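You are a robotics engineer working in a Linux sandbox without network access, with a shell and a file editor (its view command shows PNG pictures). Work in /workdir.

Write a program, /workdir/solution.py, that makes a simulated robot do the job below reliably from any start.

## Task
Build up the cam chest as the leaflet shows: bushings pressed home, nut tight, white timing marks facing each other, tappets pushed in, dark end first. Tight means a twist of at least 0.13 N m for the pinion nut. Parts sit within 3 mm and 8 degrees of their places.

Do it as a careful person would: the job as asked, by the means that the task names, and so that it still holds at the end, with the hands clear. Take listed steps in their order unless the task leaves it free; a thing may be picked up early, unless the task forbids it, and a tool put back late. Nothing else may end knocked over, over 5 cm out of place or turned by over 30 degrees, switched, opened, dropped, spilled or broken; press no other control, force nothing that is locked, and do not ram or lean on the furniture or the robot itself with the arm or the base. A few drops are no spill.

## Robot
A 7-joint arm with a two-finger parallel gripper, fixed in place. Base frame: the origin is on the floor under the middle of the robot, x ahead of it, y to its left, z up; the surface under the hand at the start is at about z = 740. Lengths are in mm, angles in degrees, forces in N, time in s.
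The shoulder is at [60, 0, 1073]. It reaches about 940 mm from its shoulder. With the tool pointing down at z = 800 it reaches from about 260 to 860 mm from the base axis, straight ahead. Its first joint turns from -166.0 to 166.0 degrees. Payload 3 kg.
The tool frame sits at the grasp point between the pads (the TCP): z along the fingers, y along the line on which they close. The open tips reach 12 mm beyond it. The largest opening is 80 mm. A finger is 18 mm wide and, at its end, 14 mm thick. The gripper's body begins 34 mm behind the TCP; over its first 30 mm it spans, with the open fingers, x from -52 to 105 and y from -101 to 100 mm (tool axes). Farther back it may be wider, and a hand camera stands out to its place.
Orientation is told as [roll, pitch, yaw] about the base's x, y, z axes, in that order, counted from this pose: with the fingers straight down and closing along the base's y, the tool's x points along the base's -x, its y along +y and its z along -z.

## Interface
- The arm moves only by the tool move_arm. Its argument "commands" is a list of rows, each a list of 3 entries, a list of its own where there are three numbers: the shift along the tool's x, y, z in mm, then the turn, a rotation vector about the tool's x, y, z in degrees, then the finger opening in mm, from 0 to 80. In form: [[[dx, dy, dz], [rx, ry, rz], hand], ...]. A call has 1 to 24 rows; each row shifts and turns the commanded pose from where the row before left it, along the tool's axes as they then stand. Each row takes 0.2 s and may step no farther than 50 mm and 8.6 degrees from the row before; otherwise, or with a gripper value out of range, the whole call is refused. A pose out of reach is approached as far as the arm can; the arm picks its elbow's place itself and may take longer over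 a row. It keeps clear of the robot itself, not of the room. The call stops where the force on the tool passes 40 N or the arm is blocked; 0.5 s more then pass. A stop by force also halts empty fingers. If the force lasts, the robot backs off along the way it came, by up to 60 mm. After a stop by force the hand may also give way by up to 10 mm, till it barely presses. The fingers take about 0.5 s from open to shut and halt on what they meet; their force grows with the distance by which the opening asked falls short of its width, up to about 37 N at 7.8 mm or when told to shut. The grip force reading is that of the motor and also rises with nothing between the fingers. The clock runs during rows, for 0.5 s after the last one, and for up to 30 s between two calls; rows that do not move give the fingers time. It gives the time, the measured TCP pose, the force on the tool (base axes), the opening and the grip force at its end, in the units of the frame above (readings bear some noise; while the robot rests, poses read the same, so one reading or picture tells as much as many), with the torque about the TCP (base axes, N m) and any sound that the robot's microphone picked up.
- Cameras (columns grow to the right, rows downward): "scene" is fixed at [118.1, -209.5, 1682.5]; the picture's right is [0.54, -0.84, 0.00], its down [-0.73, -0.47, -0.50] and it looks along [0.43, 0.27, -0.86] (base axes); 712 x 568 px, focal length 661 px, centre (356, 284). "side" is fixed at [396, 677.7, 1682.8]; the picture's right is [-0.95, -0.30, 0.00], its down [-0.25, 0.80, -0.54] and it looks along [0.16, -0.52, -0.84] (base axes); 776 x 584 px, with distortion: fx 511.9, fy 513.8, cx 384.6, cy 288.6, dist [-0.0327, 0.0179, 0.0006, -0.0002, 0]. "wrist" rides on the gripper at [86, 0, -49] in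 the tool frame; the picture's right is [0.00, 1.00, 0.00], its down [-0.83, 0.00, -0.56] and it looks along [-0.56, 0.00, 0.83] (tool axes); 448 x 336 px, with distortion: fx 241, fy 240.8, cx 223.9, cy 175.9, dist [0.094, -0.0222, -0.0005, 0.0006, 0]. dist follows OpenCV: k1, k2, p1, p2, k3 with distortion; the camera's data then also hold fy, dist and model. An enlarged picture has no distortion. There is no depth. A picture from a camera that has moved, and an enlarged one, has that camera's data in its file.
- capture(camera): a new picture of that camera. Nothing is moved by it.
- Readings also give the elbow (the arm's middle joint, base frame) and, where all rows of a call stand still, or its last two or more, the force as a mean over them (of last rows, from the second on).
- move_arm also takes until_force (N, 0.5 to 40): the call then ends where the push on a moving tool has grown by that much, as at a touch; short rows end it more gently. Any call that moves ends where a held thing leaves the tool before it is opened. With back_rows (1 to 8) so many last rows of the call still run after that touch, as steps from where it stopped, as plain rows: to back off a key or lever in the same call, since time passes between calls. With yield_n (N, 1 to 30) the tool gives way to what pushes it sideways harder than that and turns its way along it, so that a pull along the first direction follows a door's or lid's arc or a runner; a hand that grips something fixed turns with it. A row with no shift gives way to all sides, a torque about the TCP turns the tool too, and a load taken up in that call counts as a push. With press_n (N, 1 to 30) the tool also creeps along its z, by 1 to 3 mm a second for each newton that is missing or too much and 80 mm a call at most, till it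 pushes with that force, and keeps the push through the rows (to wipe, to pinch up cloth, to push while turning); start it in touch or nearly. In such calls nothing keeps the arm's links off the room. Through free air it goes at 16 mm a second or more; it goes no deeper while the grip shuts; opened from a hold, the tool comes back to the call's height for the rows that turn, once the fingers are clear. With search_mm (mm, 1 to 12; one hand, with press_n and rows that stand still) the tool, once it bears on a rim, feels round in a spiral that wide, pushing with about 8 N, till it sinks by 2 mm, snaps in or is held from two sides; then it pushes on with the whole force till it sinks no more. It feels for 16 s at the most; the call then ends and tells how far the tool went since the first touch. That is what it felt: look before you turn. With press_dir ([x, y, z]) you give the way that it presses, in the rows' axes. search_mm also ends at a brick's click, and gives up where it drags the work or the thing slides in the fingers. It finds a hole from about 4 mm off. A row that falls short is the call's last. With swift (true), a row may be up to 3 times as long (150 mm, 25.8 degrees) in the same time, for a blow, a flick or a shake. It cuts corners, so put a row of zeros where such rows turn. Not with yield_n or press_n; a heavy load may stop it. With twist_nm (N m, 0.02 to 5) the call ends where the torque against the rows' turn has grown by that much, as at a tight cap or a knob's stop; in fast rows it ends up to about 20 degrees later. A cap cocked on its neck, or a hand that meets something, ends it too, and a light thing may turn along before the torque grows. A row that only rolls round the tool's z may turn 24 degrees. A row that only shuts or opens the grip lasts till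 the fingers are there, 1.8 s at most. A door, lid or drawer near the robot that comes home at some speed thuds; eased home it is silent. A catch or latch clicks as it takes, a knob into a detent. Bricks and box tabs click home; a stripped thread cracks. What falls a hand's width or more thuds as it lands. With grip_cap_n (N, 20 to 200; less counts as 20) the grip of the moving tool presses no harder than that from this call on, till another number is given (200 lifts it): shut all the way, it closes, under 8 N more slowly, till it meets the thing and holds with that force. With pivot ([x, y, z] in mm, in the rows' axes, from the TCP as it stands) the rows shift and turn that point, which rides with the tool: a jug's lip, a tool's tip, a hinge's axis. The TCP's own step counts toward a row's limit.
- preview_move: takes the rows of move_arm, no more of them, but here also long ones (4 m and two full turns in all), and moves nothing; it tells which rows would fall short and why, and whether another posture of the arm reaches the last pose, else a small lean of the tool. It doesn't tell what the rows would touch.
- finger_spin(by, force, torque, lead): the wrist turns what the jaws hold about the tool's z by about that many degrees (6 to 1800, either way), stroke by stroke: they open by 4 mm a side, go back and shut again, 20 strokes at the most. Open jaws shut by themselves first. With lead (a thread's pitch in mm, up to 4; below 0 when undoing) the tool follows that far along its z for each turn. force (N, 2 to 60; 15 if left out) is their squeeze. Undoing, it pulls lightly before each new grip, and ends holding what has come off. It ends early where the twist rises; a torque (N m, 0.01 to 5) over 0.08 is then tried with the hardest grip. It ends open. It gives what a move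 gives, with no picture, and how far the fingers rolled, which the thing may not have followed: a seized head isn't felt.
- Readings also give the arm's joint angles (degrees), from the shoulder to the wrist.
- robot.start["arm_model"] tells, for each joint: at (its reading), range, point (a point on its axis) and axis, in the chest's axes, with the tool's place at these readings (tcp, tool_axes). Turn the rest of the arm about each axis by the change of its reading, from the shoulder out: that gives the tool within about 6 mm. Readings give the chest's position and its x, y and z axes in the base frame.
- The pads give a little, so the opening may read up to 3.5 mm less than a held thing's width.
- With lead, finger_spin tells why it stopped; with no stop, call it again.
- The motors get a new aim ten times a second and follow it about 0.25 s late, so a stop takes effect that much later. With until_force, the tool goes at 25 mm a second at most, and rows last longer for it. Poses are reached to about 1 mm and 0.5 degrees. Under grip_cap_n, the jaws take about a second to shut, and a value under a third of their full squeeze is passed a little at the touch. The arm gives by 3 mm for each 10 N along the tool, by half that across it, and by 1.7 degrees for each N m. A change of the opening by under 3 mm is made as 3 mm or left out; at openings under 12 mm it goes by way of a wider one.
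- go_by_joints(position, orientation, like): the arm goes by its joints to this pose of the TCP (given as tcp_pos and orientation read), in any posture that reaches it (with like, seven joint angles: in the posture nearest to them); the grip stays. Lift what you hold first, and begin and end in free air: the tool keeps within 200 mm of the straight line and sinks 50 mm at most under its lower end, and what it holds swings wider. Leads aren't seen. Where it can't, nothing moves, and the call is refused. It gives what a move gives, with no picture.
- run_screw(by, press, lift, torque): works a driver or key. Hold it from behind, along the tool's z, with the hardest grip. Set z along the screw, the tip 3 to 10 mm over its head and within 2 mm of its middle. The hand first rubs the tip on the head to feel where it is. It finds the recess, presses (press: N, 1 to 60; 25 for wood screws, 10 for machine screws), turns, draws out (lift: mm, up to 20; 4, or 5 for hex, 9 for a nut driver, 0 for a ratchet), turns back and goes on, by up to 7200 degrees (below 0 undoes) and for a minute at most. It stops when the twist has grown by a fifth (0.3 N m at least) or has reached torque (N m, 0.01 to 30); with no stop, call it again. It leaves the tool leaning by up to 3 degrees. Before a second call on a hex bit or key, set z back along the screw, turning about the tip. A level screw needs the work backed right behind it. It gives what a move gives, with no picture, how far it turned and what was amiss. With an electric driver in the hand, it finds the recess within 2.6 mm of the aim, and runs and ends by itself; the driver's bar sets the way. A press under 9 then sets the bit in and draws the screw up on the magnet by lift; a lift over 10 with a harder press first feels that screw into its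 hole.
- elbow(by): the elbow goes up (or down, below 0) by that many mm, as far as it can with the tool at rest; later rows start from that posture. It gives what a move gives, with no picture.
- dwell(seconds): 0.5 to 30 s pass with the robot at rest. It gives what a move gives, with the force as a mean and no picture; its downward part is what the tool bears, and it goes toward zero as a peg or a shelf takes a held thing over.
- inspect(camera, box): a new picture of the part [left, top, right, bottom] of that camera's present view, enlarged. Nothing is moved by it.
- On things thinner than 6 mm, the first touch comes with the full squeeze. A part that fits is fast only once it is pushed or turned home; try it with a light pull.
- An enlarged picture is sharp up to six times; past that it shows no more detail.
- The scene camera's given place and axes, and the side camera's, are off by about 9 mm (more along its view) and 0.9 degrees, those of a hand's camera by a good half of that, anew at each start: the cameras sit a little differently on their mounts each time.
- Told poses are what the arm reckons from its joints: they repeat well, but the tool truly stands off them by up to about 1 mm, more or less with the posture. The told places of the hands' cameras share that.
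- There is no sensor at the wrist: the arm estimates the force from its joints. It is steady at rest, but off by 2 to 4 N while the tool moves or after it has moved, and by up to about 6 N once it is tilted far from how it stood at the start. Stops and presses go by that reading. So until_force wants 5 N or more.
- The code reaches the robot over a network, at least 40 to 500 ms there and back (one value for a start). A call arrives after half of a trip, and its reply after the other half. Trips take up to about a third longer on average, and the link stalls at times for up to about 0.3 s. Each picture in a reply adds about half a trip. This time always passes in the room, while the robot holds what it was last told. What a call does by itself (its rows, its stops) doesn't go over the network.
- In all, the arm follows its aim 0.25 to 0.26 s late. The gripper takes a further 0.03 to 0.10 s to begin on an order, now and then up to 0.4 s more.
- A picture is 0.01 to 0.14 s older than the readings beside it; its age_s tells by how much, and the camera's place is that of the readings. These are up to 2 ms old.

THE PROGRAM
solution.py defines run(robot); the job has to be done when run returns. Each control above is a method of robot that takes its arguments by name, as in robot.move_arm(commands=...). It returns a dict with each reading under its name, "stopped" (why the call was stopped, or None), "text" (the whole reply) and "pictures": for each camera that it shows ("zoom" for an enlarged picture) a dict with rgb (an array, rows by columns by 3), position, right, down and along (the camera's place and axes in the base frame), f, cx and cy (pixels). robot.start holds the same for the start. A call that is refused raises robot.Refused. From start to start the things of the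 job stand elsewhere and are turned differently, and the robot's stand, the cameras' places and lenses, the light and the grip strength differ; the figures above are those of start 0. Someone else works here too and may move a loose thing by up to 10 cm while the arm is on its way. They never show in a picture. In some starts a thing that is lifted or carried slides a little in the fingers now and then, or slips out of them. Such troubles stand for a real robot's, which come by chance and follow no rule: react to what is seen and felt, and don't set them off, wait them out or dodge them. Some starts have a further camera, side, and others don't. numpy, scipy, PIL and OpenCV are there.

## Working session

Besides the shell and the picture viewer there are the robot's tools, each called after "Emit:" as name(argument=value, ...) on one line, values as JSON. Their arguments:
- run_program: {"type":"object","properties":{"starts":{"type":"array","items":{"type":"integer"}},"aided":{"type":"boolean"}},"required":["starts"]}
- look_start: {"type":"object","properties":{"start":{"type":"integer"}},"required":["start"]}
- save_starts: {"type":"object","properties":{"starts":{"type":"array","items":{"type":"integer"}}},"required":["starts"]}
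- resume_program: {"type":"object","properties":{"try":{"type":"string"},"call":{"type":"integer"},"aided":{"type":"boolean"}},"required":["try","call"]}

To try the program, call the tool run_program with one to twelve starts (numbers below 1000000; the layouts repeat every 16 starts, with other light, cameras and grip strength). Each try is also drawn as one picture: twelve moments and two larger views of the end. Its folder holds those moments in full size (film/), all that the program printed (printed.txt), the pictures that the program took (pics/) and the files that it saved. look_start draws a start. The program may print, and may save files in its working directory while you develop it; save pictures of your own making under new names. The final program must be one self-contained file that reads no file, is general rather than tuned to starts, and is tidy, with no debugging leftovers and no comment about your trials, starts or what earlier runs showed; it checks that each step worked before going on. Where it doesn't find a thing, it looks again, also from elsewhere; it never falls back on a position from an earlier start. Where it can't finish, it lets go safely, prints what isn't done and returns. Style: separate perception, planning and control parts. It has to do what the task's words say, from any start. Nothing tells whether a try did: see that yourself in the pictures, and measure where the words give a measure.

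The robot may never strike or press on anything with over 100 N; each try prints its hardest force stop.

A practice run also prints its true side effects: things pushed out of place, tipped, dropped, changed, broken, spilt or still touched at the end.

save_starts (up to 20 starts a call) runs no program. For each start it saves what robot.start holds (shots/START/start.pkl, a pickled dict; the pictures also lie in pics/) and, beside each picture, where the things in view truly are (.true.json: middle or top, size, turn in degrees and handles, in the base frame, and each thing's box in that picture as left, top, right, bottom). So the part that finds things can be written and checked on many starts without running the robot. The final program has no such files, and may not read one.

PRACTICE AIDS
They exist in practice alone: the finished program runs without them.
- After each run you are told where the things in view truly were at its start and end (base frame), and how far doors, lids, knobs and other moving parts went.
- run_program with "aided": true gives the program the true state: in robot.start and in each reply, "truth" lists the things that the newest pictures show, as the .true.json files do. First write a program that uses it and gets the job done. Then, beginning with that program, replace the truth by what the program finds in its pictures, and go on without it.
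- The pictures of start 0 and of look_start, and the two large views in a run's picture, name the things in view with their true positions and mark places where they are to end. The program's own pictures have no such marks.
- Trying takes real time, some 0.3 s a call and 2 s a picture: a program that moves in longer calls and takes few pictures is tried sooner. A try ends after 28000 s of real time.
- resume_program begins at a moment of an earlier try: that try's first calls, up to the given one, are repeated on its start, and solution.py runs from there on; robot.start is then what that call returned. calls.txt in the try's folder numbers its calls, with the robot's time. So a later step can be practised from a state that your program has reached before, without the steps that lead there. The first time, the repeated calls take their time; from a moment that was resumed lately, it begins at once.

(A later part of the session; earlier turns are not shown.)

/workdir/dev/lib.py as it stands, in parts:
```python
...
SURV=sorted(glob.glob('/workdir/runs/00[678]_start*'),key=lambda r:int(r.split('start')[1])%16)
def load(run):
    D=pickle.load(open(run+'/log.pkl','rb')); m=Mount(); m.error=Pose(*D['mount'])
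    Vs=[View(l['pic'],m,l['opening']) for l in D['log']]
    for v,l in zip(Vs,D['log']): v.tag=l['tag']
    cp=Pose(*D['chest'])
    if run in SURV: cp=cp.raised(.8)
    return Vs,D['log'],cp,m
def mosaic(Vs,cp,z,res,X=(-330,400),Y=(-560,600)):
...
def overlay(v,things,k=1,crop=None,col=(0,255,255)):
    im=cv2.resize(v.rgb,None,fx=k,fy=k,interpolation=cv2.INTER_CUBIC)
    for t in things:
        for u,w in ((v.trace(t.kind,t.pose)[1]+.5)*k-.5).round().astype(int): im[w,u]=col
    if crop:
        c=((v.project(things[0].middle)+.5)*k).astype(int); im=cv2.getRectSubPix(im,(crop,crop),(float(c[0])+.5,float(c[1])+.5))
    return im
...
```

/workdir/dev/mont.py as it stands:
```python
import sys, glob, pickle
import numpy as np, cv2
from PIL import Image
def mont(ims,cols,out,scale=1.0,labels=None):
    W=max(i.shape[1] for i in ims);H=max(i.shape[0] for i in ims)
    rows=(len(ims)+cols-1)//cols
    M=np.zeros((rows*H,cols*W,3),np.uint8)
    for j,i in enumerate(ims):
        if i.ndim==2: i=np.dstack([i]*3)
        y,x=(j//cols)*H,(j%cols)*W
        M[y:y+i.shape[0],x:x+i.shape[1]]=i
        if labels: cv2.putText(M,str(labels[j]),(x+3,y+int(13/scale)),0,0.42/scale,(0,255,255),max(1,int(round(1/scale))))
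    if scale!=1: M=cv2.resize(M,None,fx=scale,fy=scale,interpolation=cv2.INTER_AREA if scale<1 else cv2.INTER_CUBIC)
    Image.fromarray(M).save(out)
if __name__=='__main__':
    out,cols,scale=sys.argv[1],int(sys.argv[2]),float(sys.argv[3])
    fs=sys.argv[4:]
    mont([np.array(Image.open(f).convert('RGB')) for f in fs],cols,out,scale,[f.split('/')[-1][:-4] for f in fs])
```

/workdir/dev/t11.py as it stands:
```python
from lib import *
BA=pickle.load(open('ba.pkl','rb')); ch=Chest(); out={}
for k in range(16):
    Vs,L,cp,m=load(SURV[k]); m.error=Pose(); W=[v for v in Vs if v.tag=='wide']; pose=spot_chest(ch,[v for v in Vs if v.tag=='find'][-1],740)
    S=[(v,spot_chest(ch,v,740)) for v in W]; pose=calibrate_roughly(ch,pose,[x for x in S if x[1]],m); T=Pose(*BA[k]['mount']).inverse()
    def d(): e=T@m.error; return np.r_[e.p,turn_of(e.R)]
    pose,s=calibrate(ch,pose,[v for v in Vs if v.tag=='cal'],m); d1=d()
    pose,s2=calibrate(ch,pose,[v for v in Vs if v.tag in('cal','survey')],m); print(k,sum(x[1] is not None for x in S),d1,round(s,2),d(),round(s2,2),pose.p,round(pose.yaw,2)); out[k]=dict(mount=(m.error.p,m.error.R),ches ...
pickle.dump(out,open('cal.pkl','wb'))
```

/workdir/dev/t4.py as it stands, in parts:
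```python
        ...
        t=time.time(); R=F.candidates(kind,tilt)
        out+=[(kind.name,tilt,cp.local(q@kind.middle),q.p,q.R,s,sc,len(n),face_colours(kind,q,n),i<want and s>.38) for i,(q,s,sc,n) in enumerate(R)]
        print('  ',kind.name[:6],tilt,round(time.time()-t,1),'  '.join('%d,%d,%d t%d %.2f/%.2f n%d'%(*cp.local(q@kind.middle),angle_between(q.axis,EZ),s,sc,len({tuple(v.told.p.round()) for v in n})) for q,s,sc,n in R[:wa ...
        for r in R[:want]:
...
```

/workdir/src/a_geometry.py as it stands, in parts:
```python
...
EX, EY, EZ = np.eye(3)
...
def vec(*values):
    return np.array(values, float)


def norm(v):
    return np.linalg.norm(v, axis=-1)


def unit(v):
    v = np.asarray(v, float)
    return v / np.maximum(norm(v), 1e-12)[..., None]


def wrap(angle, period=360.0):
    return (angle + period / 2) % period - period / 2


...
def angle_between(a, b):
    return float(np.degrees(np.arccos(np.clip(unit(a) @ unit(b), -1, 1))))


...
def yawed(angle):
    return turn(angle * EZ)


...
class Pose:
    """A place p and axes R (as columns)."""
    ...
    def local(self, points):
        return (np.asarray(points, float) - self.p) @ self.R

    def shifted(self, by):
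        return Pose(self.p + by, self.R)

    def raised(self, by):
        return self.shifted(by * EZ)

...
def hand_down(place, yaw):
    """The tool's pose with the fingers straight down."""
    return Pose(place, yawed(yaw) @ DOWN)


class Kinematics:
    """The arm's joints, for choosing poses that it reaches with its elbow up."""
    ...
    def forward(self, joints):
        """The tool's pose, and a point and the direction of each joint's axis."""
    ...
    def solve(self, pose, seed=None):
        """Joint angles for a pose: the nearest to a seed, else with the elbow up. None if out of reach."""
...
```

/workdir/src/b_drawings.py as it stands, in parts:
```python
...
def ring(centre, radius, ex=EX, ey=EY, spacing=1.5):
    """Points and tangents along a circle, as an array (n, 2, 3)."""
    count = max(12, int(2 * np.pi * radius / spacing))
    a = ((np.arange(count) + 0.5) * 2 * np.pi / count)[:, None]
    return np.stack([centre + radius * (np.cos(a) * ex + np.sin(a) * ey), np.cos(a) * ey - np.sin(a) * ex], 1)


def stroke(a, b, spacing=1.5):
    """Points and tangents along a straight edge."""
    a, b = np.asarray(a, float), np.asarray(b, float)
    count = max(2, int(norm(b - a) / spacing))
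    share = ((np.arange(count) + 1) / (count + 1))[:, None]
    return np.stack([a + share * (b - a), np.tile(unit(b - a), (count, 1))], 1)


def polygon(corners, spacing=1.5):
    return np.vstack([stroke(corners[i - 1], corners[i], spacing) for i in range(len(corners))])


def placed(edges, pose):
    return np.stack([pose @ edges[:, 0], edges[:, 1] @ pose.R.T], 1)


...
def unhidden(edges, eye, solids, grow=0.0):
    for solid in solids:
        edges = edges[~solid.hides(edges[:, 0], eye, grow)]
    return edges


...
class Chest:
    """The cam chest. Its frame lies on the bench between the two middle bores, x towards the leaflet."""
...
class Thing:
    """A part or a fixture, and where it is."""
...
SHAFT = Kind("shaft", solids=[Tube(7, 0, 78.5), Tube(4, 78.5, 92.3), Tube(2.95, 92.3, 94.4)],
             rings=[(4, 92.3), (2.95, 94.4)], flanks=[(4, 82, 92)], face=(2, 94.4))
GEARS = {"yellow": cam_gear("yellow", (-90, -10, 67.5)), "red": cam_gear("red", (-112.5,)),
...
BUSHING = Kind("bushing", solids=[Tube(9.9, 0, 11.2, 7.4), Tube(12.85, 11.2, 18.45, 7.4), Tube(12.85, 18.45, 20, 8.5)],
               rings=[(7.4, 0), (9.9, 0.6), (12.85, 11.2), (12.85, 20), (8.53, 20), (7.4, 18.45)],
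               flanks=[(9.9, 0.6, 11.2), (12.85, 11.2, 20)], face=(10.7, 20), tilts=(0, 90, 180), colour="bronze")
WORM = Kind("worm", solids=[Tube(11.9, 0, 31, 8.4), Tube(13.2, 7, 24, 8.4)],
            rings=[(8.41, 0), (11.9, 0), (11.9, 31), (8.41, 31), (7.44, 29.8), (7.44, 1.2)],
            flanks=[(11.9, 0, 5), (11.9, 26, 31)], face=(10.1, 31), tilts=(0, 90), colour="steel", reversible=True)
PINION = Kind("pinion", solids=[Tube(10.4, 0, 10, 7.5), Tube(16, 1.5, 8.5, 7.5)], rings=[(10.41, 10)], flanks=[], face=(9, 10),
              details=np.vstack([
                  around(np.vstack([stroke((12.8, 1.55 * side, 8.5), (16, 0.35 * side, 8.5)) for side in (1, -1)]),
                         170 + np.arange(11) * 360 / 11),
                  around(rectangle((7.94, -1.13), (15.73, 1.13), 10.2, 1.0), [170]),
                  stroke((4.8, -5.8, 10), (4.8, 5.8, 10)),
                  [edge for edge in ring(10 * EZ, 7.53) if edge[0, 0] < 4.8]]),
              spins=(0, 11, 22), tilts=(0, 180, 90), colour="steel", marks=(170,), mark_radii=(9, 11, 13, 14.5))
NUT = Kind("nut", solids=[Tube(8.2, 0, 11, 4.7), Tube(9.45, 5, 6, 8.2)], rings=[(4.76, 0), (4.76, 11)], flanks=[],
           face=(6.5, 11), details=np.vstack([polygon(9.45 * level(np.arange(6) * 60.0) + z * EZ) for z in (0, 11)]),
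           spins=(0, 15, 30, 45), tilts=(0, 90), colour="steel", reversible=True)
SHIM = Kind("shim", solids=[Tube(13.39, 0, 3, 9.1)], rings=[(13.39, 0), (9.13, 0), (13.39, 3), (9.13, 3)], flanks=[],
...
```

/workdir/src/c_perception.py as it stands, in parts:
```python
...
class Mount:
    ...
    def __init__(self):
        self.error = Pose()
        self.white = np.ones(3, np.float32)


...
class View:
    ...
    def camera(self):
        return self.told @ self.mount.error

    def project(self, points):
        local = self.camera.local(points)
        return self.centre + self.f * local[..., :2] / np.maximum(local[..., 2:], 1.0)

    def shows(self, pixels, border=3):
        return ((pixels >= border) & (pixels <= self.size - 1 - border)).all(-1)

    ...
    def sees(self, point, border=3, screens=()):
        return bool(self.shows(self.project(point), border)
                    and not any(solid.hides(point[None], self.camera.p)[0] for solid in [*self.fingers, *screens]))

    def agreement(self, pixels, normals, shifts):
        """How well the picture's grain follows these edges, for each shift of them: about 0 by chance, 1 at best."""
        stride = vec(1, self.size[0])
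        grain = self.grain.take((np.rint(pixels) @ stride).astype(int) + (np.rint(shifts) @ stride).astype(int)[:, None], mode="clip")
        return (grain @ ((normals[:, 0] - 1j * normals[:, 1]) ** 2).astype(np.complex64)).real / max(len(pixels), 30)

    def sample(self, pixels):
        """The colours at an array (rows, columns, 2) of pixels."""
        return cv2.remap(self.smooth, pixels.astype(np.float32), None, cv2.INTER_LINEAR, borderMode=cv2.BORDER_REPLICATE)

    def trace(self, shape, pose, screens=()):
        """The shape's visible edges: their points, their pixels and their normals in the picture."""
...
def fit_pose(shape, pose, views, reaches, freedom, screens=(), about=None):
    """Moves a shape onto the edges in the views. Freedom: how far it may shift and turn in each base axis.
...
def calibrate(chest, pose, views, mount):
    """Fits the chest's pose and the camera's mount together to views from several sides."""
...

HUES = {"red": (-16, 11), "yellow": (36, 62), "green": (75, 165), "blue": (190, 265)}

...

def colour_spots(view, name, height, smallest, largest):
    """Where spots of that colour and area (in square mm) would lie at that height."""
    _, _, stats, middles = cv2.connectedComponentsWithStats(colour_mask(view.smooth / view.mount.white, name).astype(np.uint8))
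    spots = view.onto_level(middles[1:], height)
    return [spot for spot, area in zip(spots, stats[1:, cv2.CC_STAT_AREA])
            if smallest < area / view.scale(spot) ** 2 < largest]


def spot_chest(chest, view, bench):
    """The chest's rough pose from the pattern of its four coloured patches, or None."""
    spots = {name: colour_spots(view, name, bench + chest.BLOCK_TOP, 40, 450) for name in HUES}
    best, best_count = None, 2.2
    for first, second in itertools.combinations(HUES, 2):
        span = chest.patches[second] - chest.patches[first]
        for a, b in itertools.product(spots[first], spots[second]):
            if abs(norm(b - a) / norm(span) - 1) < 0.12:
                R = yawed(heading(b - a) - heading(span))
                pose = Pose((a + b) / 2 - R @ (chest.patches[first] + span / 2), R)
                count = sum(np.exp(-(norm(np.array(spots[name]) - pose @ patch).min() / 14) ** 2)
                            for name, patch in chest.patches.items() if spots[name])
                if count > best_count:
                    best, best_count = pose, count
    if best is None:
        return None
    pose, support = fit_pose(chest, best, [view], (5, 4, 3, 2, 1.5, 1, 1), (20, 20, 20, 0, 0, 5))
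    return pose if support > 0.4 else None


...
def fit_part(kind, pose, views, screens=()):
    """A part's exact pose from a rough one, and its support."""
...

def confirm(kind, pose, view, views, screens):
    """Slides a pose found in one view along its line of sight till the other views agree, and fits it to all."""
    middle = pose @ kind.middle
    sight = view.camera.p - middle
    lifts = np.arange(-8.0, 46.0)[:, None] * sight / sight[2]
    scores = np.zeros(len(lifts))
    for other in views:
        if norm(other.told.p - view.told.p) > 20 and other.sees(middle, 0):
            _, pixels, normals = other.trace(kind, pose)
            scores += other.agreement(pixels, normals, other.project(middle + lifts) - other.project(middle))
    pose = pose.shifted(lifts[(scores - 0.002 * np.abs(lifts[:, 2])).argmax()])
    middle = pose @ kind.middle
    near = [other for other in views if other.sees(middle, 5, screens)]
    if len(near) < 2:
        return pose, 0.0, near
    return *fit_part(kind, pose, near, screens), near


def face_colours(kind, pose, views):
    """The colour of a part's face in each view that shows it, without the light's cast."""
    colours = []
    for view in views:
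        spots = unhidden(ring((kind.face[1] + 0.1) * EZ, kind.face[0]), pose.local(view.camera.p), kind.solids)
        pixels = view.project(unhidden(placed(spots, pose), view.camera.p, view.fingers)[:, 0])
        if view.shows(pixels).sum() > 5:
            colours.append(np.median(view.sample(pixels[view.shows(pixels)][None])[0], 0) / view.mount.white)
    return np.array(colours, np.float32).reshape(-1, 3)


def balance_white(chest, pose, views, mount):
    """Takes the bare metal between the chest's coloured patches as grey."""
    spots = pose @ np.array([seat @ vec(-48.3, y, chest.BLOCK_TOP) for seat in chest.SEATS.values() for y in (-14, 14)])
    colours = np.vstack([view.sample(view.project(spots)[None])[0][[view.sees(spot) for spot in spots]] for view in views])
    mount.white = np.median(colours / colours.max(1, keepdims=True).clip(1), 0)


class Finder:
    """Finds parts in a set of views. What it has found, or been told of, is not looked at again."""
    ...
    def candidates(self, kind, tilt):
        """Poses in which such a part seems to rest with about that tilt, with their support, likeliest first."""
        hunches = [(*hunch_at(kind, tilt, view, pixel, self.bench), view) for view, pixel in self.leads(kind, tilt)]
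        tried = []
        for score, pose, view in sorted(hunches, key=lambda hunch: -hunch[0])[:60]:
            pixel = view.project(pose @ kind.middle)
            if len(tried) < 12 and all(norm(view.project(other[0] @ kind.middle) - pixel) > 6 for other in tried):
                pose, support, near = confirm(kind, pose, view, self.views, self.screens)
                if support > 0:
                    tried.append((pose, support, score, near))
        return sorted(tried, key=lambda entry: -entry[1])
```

```bash
cd /workdir/dev && sed -i 's/return pose if support > 0.4 else None/return pose if support > 0.28 else None/' ../src/c_perception.py && OMP_NUM_THREADS=1 timeout 300 python3 t11.py | cut -d']' -f2- | tail -11 && python3 - <<'E'
s=open('lib.py').read()
s=s.replace("    if run in SURV: cp=cp.raised(.8)\n","    if run in SURV: C=pickle.load(open('/workdir/dev/cal.pkl','rb'))[SURV.index(run)]; cp=Pose(*C['chest']); m.error=Pose(*C['mount']); balance_white(Chest(),cp,[v for v in Vs if v.tag=='cal'],m)\n")
open('lib.py','w').write(s)
s=open('../src/c_perception.py').read()
a=s.index('HUES = {'); b=s.index('def colour_spots')
s=s[:a]+'''PAINTS = ("red", "yellow", "green", "blue")
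COLOURS = {
    "red": ((-16, 16), (0.4, 1)), "yellow": ((38, 64), (0.45, 1)), "green": ((80, 165), (0.22, 1)), "blue": ((195, 255), (0.3, 1)),
    "bronze": ((15, 41), (0.42, 1)), "brass": ((39, 70), (0.3, 1)), "steel": ((0, 360), (0, 0.42)),
}


def colour_mask(rgb, name):
    """Where an image has that colour's range of hue and saturation."""
    hue, saturation, value = cv2.split(cv2.cvtColor(np.asarray(rgb, np.float32) / 255, cv2.COLOR_RGB2HSV))
    (low, high), (palest, deepest) = COLOURS[name]
    return ((hue - low) % 360 <= high - low) & (saturation >= palest) & (saturation <= deepest) & (value > 0.06)


'''+s[b:]
s=s.replace("HUES","PAINTS").replace("self.white = np.ones(3, np.float32)","self.white = np.float32([1, 0.85, 0.71])")
a=s.index('def face_colours'); b=s.index('def balance_white')
s=s[:a]+'''def has_its_colour(kind, pose, views):
    """Whether the part's face has the right colour in at least half of the views that show it."""
    votes = []
    for view in views:
        spots = unhidden(ring((kind.face[1] + 0.1) * EZ, kind.face[0]), pose.local(view.camera.p), kind.solids)
        pixels = view.project(unhidden(placed(spots, pose), view.camera.p, view.fingers)[:, 0])
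        if view.shows(pixels).sum() > 5:
            colour = np.median(view.sample(pixels[view.shows(pixels)][None]), 1, keepdims=True)
            votes += [colour_mask(colour / view.mount.white, kind.colour).item()] * bool(colour.max() < 250)
    return 2 * sum(votes) >= len(votes)


'''+s[b:]
s=s.replace('''                if support > 0:
                    tried.append((pose, support, score, near))
''','''                if support > 0:
                    tried.append((pose, support * (1 if has_its_colour(kind, pose, near) else 0.5), score, near))
''').replace("        return sorted(tried, key=lambda entry: -entry[1])\n",'''        tried.sort(key=lambda entry: -entry[1])
        return [e for i, e in enumerate(tried) if all(norm(e[0] @ kind.middle - o[0] @ kind.middle) > 15 for o in tried[:i])]
''')
open('../src/c_perception.py','w').write(s)
s=open('t4.py').read()
s=s.replace("face_colours(kind,q,n)","len({tuple(v.told.p.round()) for v in n})").replace(".38",".36")
open('t4.py','w').write(s)
E
cat > t6.py <<'E'
from lib import *
import collections
T=collections.defaultdict(list)
for k in range(16):
    out=pickle.load(open(f'/tmp/det{k}.pkl','rb')); seen=set()
    for name,tilt,loc,p,R,s,sc,n,c,ok in out:
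        if ok or ((name,tilt) not in seen and s>.27): T[name,tilt].append('%s%d:%d/%d%s'%('' if ok else '!',k,s*100,sc*100,'*' if c<2 else ''))
        if not ok: seen.add((name,tilt))
    if sum(o[-1] for o in out)!=15: print('layout',k,collections.Counter(o[0][:4] for o in out if o[-1]))
for k,v in T.items(): print(k,' '.join(v))
E
export OMP_NUM_THREADS=1 OPENBLAS_NUM_THREADS=1; timeout 400 python3 t4.py 0 1 2 3 4 5 6 7 > /tmp/a.txt 2>&1 & timeout 400 python3 t4.py 8 9 10 11 12 13 14 15 > /tmp/b.txt 2>&1; wait; python3 t6.py
```

```text
 0.67 [-0.08 -0.02 -0.05 -0.01  0.02  0.01] 0.64 [ 580.52 -129.85  739.93] -0.02
 0.72 [ 0.04 -0.22  0.14 -0.05 -0.01  0.02] 0.69 [ 352.9 -466.1  739.8] -45.05
 0.71 [ 0.22  0.2  -0.09  0.02 -0.04  0.02] 0.66 [579.94  69.74 740.3 ] -0.04
 0.68 [ 0.05 -0.22  0.08 -0.04 -0.01 -0.01] 0.63 [579.81 -29.76 739.54] 0.01
 0.72 [-0.02 -0.19 -0.06 -0.04  0.01  0.02] 0.69 [ 580.16 -129.59  739.9 ] -0.03
 0.7 [ 0.15 -0.05 -0.06 -0.02 -0.04 -0.02] 0.66 [580.44 -29.11 739.53] 0.11
 0.74 [ 0.08  0.04 -0.08  0.01 -0.01  0.04] 0.69 [580.04  20.02 739.92] -0.03
 0.73 [ 0.12 -0.17  0.12 -0.03 -0.02  0.  ] 0.68 [579.66 -80.31 739.93] -0.04
 0.66 [-0.09  0.05  0.03  0.    0.02  0.02] 0.61 [579.7  -30.59 739.85] -0.09
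 0.7 [ 0.01  0.17 -0.02  0.02 -0.   -0.03] 0.66 [580.63  71.04 739.77] 0.13
 0.72 [ 0.14 -0.    0.06 -0.   -0.02  0.05] 0.66 [580.16 -29.79 740.19] -0.04
layout 0 Counter({'shim': 4, 'bush': 3, 'yell': 1, 'red ': 1, 'gree': 1, 'blue': 1, 'worm': 1, 'nut': 1, 'pini': 1})
layout 2 Counter({'shim': 4, 'bush': 4, 'yell': 1, 'red ': 1, 'gree': 1, 'blue': 1, 'worm': 1, 'pini': 1})
layout 3 Counter({'shim': 4, 'bush': 4, 'yell': 1, 'red ': 1, 'gree': 1, 'blue': 1, 'worm': 1, 'pini': 1})
layout 4 Counter({'shim': 4, 'bush': 3, 'yell': 1, 'red ': 1, 'gree': 1, 'blue': 1, 'worm': 1, 'nut': 1, 'pini': 1})
layout 11 Counter({'shim': 4, 'bush': 4, 'yell': 1, 'red ': 1, 'gree': 1, 'blue': 1, 'nut': 1, 'pini': 1})
layout 14 Counter({'shim': 4, 'bush': 4, 'yell': 1, 'red ': 1, 'gree': 1, 'blue': 1, 'worm': 1, 'nut': 1})
('yellow cam gear', 0) 0:57/45 1:63/49 2:68/50 4:60/46 5:58/42 7:66/50 8:60/48 11:66/45 12:60/52 13:58/42 14:54/44 15:60/44
('red cam gear', 0) 0:63/55 1:65/52 2:65/58 3:65/59 4:61/51 5:57/51 7:62/55 8:57/57 10:62/55 12:62/54 13:55/54 15:63/54
('green cam gear', 0) 0:55/47 1:56/13 2:66/57 3:61/46 4:56/38 5:52/53 6:63/46 7:60/50 8:54/43 9:67/53 10:63/55 11:63/45 12:60/53 13:51/49 14:53/48
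('blue cam gear', 60) 0:45/35 13:48/38 14:52/43
('shim', 0) 0:63/81 0:61/81 0:59/80 0:58/79 1:64/79 1:64/80 1:62/80 1:60/79 2:70/79 2:69/75 2:68/83 2:66/76 3:65/82 3:65/81 3:65/82 3:65/80 4:62/79 4:58/80 4:58/79 4:57/80 5:55/80 5:54/79 5:53/83 5:52/82 6:67/81 6:67/85 6:66/81 6:65/81 7:63/77 7:62/77 7:62/78 7:60/79 8:56/79 8:54/77 8:54/78 8:54/77 9:69/79 9:67/79 9:67/80 9:66/80 10:63/79 10:62/79 10:61/81 10:60/79 11:68/77 11:68/77 11:65/77 11:63/78 12:63/80 12:63/78 12:62/79 12:62/79 13:54/79 13:54/82 13:52/80 13:52/80 14:63/80 14:63/82 14:62/78 14:62/79 15:60/79 15:59/78 15:59/81 15:58/80
('bushing', 0) 0:61/67 0:55/79 0:55/69 1:67/79 1:61/71 1:58/75 1:55/68 2:66/78 2:66/72 2:66/70 2:60/68 3:67/76 3:61/78 3:61/78 3:60/68 4:63/74 4:62/67 4:57/79 5:57/77 5:53/76 5:52/71 5:52/68 6:63/73 6:63/73 6:63/80 6:61/69 7:54/66 7:54/59 7:53/79 7:47/62 8:58/70 8:55/70 8:54/66 8:49/67 9:66/72 9:65/67 9:64/69 9:63/74 10:65/78 10:60/79 10:59/69 10:57/70 11:65/77 11:65/74 11:63/70 11:58/61 12:67/79 12:65/79 12:61/73 12:57/74 13:58/70 13:52/68 13:50/72 13:49/70 14:62/69 14:59/72 14:56/69 14:48/61 15:59/68 15:58/70 15:53/74 15:39/65
('worm', 0) 0:63/77 1:63/73 !1:29/38 2:68/73 !2:28/39 3:69/73 !3:32/38 4:66/72 5:59/76 6:66/75 !6:33/37 7:61/75 !7:30/38 8:58/73 9:67/69 !9:31/36 10:66/74 !10:31/38 !11:29/36 12:65/77 !12:31/37 13:52/64 14:51/75 !14:28/36
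('nut', 0) 0:65/74 1:60/67 !1:27/47 !2:29/52 !3:33/57 4:58/81 !4:28/43 5:51/63 !5:31/54 6:70/74 7:66/71 !7:28/41 8:58/60 !8:27/46 9:75/65 !9:31/41 10:60/66 11:74/72 !11:28/42 12:64/82 13:57/65 14:65/72 !14:27/40 15:54/83
('pinion', 0) 0:56/46 1:47/29 2:55/35 3:50/39 4:56/38 5:45/40 6:59/39 7:51/40 8:44/31 9:53/43 10:46/33 11:54/39 12:55/41 13:45/54 15:44/41
('blue cam gear', 0) 1:61/52 2:67/53 3:68/55 4:58/52 5:57/53 6:67/56 7:64/49 8:59/51 9:64/58 10:58/54 11:68/47 12:64/54 15:59/49
('yellow cam gear', 60) 3:51/38 6:55/34 9:59/39 10:46/34
('red cam gear', 35) 6:58/51 9:65/57 11:65/45
('red cam gear', 60) 14:49/48
('green cam gear', 60) 15:44/33
('worm', 90) 15:44/62
```

```bash
cd /workdir/dev && grep -h -E "bushin 90|worm 90" /tmp/a.txt /tmp/b.txt; cat > v3.py <<'E'
from lib import *
ims=[]
for k in (2,3,14):
    Vs,L,cp,m=load(SURV[k]); ims.append(mosaic([v for v in Vs if v.tag=='survey'],cp,8,1.1,Y=(-600,0)))
mont(ims,3,'../pics/t.png',1)
E
python3 v3.py
```

```text
   bushin 90 13.2 38,191,20 t89 0.17/0.52 n6  101,10,56 t89 0.10/0.52 n6
   bushin 90 13.9 88,-472,51 t91 0.15/0.54 n3  87,-491,13 t88 0.15/0.58 n3
   worm 90 6.6 43,-170,0 t80 0.14/0.60 n7  -45,211,42 t86 0.12/0.61 n7
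   worm 90 6.7 134,-407,12 t90 0.44/0.63 n5  102,133,6 t93 0.13/0.68 n7
```

View /workdir/pics/t.png

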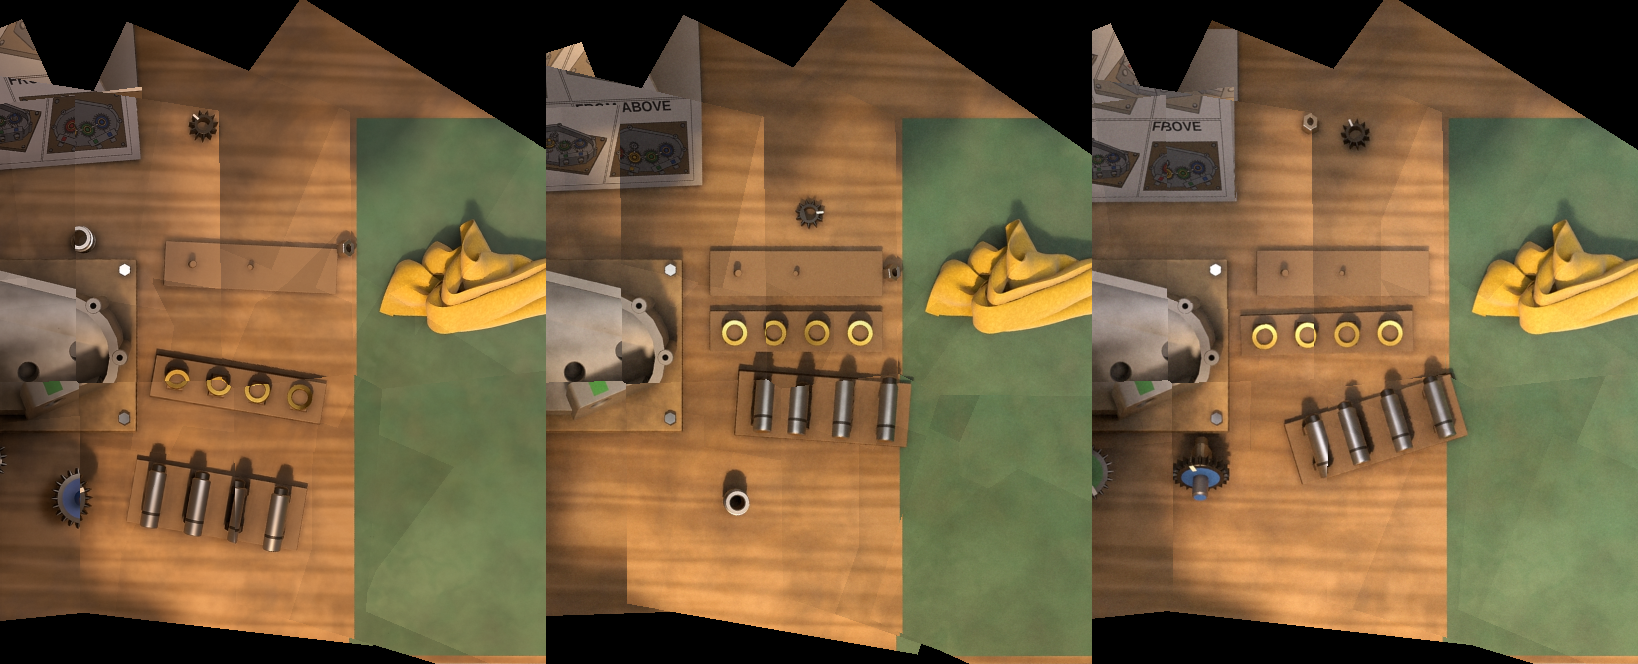

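```bash
cd /workdir/dev && python3 - <<'E'
s=open('../src/c_perception.py').read()
s=s.replace('''        return (grain @ ((normals[:, 0] - 1j * normals[:, 1]) ** 2).astype(np.complex64)).real / max(len(pixels), 30)
''','''        wanted = (normals[:, 0] - 1j * normals[:, 1]) ** 2
        wanted -= wanted.sum() / max(len(wanted), 1)
        return (grain @ wanted.astype(np.complex64)).real / max(np.abs(wanted).sum(), 30)
''')
a=s.index('def confirm('); b=s.index('def has_its_colour')
s=s[:a]+'''def sweep(kind, pose, view, views, screens):
    """Slides a pose found in one view along its line of sight till the other views agree best with it."""
    middle = pose @ kind.middle
    sight = view.camera.p - middle
    lifts = np.arange(-6.0, 46.0)[:, None] * sight / sight[2]
    scores, count = np.zeros(len(lifts)), 0.5
    for other in views:
        if norm(other.told.p - view.told.p) > 20 and other.sees(middle, 8, screens):
            _, pixels, normals = other.trace(kind, pose)
            scores += other.agreement(pixels, normals, other.project(middle + lifts) - other.project(middle))
            count += 1
    best = (scores - 0.002 * np.abs(lifts[:, 2])).argmax()
    return scores[best] / count, pose.shifted(lifts[best])


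'''+s[b:]
a=s.index('        tried = []'); 
s=s[:a]+'''        swept = [(score, *sweep(kind, pose, view, self.views, self.screens))
                 for score, pose, view in sorted(hunches, key=lambda hunch: -hunch[0])[:60]]
        tried = []
        for score, others, pose in sorted(swept, key=lambda hunch: -hunch[0] - 1.5 * hunch[1]):
            middle = pose @ kind.middle
            near = [view for view in self.views if view.sees(middle, 5, self.screens)]
            if len(tried) < 12 and near and all(norm(other[0] @ kind.middle - middle) > 10 or other[1] < 0.5 for other in tried):
                pose, support = fit_part(kind, pose, near, self.screens)
                tried.append((pose, support * (1 if has_its_colour(kind, pose, near) else 0.5), score, near))
        tried.sort(key=lambda entry: -entry[1])
        return [e for i, e in enumerate(tried) if all(norm(e[0] @ kind.middle - o[0] @ kind.middle) > 15 for o in tried[:i])]
'''
open('../src/c_perception.py','w').write(s)
E
cat > t13.py <<'E'
from lib import *
ims=[]
for k,kind,tilt,at in((2,NUT,0,(128,-381)),(3,NUT,0,(103,-382)),(14,PINION,0,(250,-290)),(0,BUSHING,90,(140,42)),(11,WORM,90,(135,-152))):
    Vs,L,cp,m=load(SURV[k]); c=cp@vec(*at,8); S=[v for v in Vs if v.tag=='survey' and v.sees(c,5)]
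    F=Finder(S,cp.p[2],[]); F.spots={v:p[norm(p-v.project(c))<30] for v,p in F.spots.items()}
    R=F.candidates(kind,tilt); print(k,[len(p) for p in F.spots.values()],'  '.join('%d,%d,%d t%d %.2f/%.2f %s'%(*cp.local(q@kind.middle),angle_between(q.axis,EZ),s,sc,has_its_colour(kind,q,n)) for q,s,sc,n in R[:3]))
    ims+=[overlay(v,[Thing(kind,R[0][0])],4,240) for v in (S*3)[:6]]
mont(ims,6,'../pics/t.png')
E
OMP_NUM_THREADS=1 timeout 300 python3 t13.py
```

```text
2 [2, 3, 2, 3, 2] 126,-380,9 t19 0.35/0.23 True  120,-362,2 t2 0.08/0.34 True  138,-365,14 t5 0.08/0.19 True
3 [2, 1, 2, 2] 101,-380,7 t7 0.34/0.26 True
14 [2, 3, 3] 253,-289,5 t0 0.46/0.30 True
0 [2, 2, 2, 3, 2, 2, 1, 2] 140,43,11 t78 0.25/0.33 True  138,58,28 t92 0.10/0.26 True
11 [3, 2, 4, 5, 3, 1] 130,-151,12 t90 0.26/0.56 False
```

View /workdir/pics/t.png

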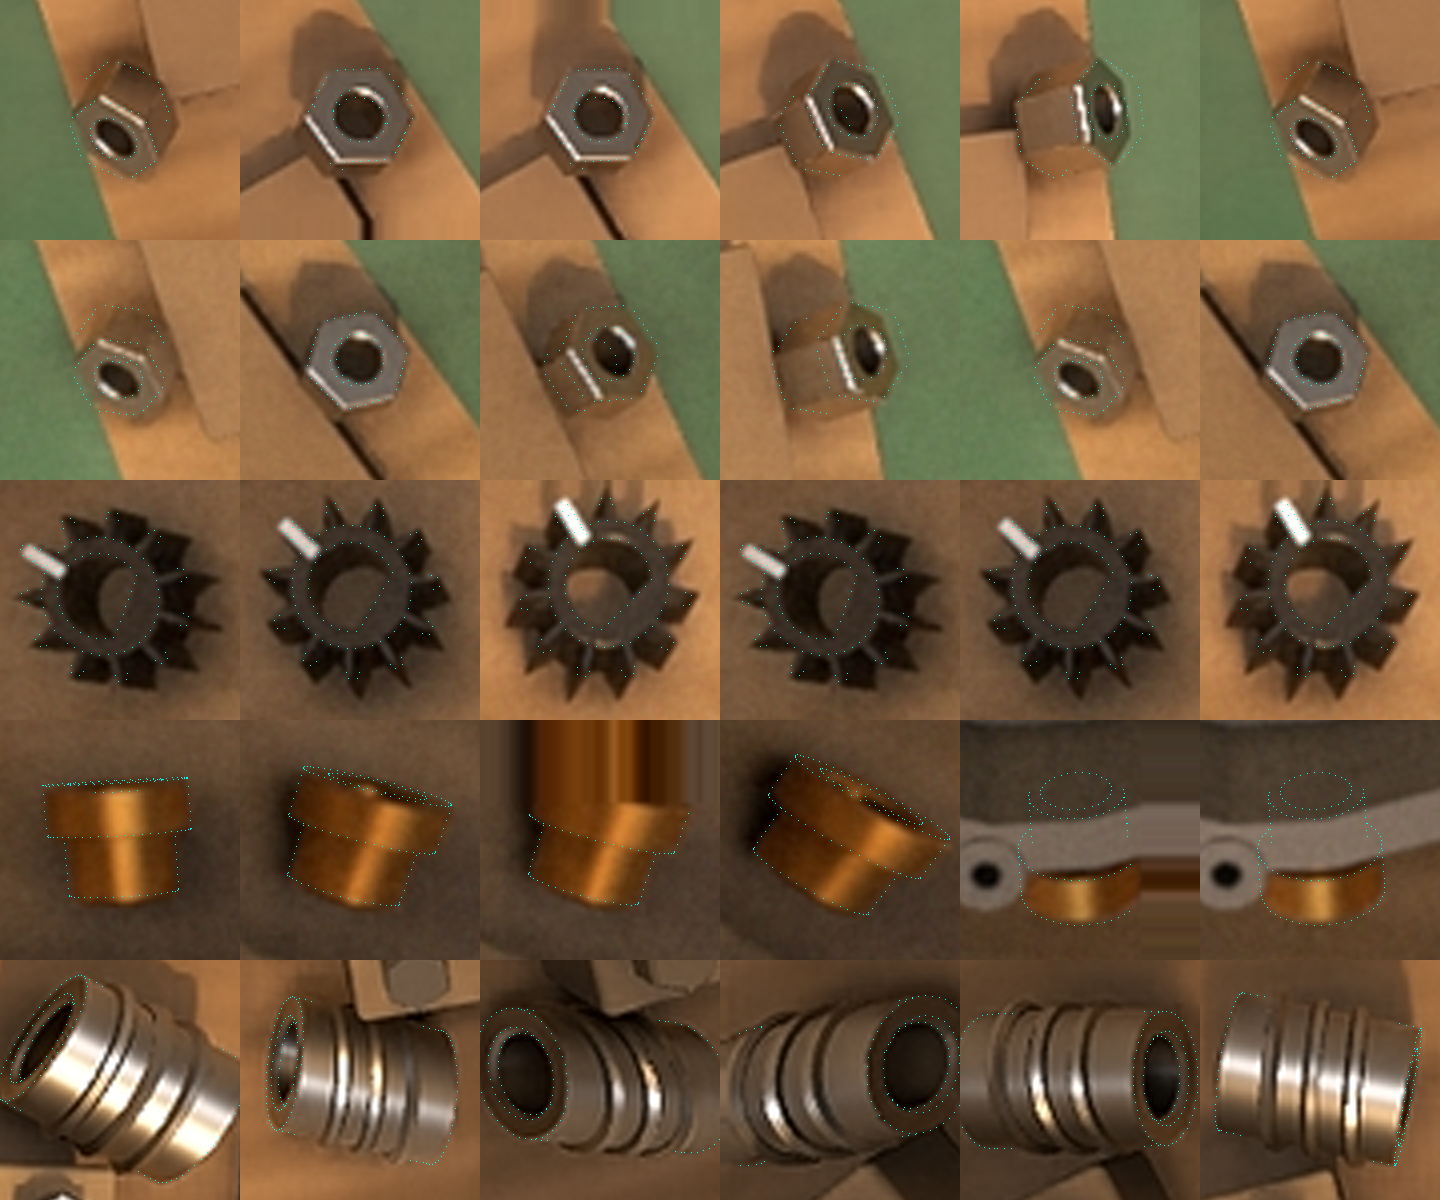

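```bash
cd /workdir/dev
python3 - <<'E'
s=open('../src/b_drawings.py').read()
s=s.replace("tilts=(0, 90, 180), colour=\"bronze\"","tilts=(0, 78, 180, 30), colour=\"bronze\"").replace("face=(10.1, 31), tilts=(0, 90)","face=(10.1, 31), tilts=(0, 90, 22, 68)").replace("tilts=(0, 180, 90), colour=\"steel\", marks","tilts=(0, 20, 180), colour=\"steel\", marks").replace("spins=(0, 15, 30, 45), tilts=(0, 90)","spins=(0, 15, 30, 45), tilts=(0, 30, 90, 60)")
s=s.replace("rings=[(4, 92.3), (2.95, 94.4)], flanks=[(4, 82, 92)], face=(2, 94.4))","""rings=[(2.95, 94.4)], flanks=[(4, 82, 92)], face=(2, 94.4),
             details=polygon([(4.9, -5.05, 40), (4.9, 5.05, 40), (4.9, 5.05, 78.6), (4.9, -5.05, 78.6)]))""")
open('../src/b_drawings.py','w').write(s)
E
cat > t14.py <<'E'
from lib import *
class Flat:
    def edges(s,eye):
        e=[ring(94.4*EZ,2.95,spacing=.5)]
        if eye[0]>15: e+=[stroke((4.9,y,41),(4.9,y,77)) for y in(-5,5)]+[stroke((4.9,-5,40),(4.9,5,40),.7)]
        return np.vstack(e)
ims=[]
for k in range(16):
    Vs,L,cp,m=load(SURV[k]); P=cp@Pose(Chest.SHAFT); vs=[v for v in Vs if v.tag=='cal' and v.sees(P@(70*EZ),10)]
    R=sorted([fit_pose(Flat(),P@Pose(R=yawed(a)),vs,(.7,.5,.3,.3),(.3,.3,.3,0,0,10)) for a in range(-30,31,10)],key=lambda r:-r[1]); print(k,[(round(wrap(q.yaw-cp.yaw),1),round(s,2)) for q,s in R[:3]],end='; ')
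    v=max(vs,key=lambda v:unit(P.local(v.camera.p))[2]); g=np.stack(np.meshgrid(np.linspace(12,-12,200),np.linspace(12,-12,200),[79.],indexing='ij'),-1)[:,:,0]
    ims.append(cv2.remap(v.rgb,v.project(P@g).astype(np.float32),None,cv2.INTER_CUBIC))
mont(ims,8,'../pics/t.png')
K=Kinematics(pickle.load(open('../shots/0/start.pkl','rb'))); print(); print(K.forward(K.solve(hand_down((580,0,800),0)))[1],K.low,K.high)
E
OMP_NUM_THREADS=1 timeout 300 python3 t14.py
```

```text
0 [(-3.4, 0.63), (-3.1, 0.63), (-1.2, 0.57)]; 1 [(-4.1, 0.61), (-3.7, 0.61), (18.4, 0.55)]; 2 [(-3.0, 0.66), (-2.4, 0.65), (-2.7, 0.65)]; 3 [(-4.8, 0.69), (-4.5, 0.69), (-5.7, 0.62)]; 4 [(-1.0, 0.61), (-0.7, 0.61), (30.2, 0.57)]; 5 [(12.5, 0.52), (14.4, 0.51), (-4.8, 0.5)]; 6 [(-4.2, 0.61), (-4.0, 0.6), (10.9, 0.52)]; 7 [(-4.7, 0.68), (-5.1, 0.68), (20.8, 0.62)]; 8 [(-3.2, 0.59), (-3.7, 0.58), (1.6, 0.56)]; 9 [(-3.4, 0.62), (-3.1, 0.62), (21.5, 0.55)]; 10 [(18.5, 0.61), (-4.3, 0.61), (-4.0, 0.6)]; 11 [(-3.4, 0.7), (-3.1, 0.7), (21.6, 0.62)]; 12 [(-3.9, 0.62), (-3.6, 0.61), (20.8, 0.59)]; 13 [(-4.9, 0.54), (-4.4, 0.54), (8.2, 0.53)]; 14 [(-6.7, 0.64), (-7.1, 0.64), (-6.3, 0.64)]; 15 [(-3.5, 0.65), (-3.2, 0.64), (18.7, 0.6)]; 
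[[  60.1     0.   1072.9 ]
 [  60.1     0.   1072.9 ]
 [ 189.52    0.06 1361.14]
 [ 264.8    -0.03 1327.38]
 [ 491.99    0.06 1007.01]
 [ 491.99    0.06 1007.01]
 [ 580.03   -0.01  900.  ]] [-164.  -99. -164.    6. -164.  -33. -209.] [164.  99. 164. 174. 164. 179. 119.]
```

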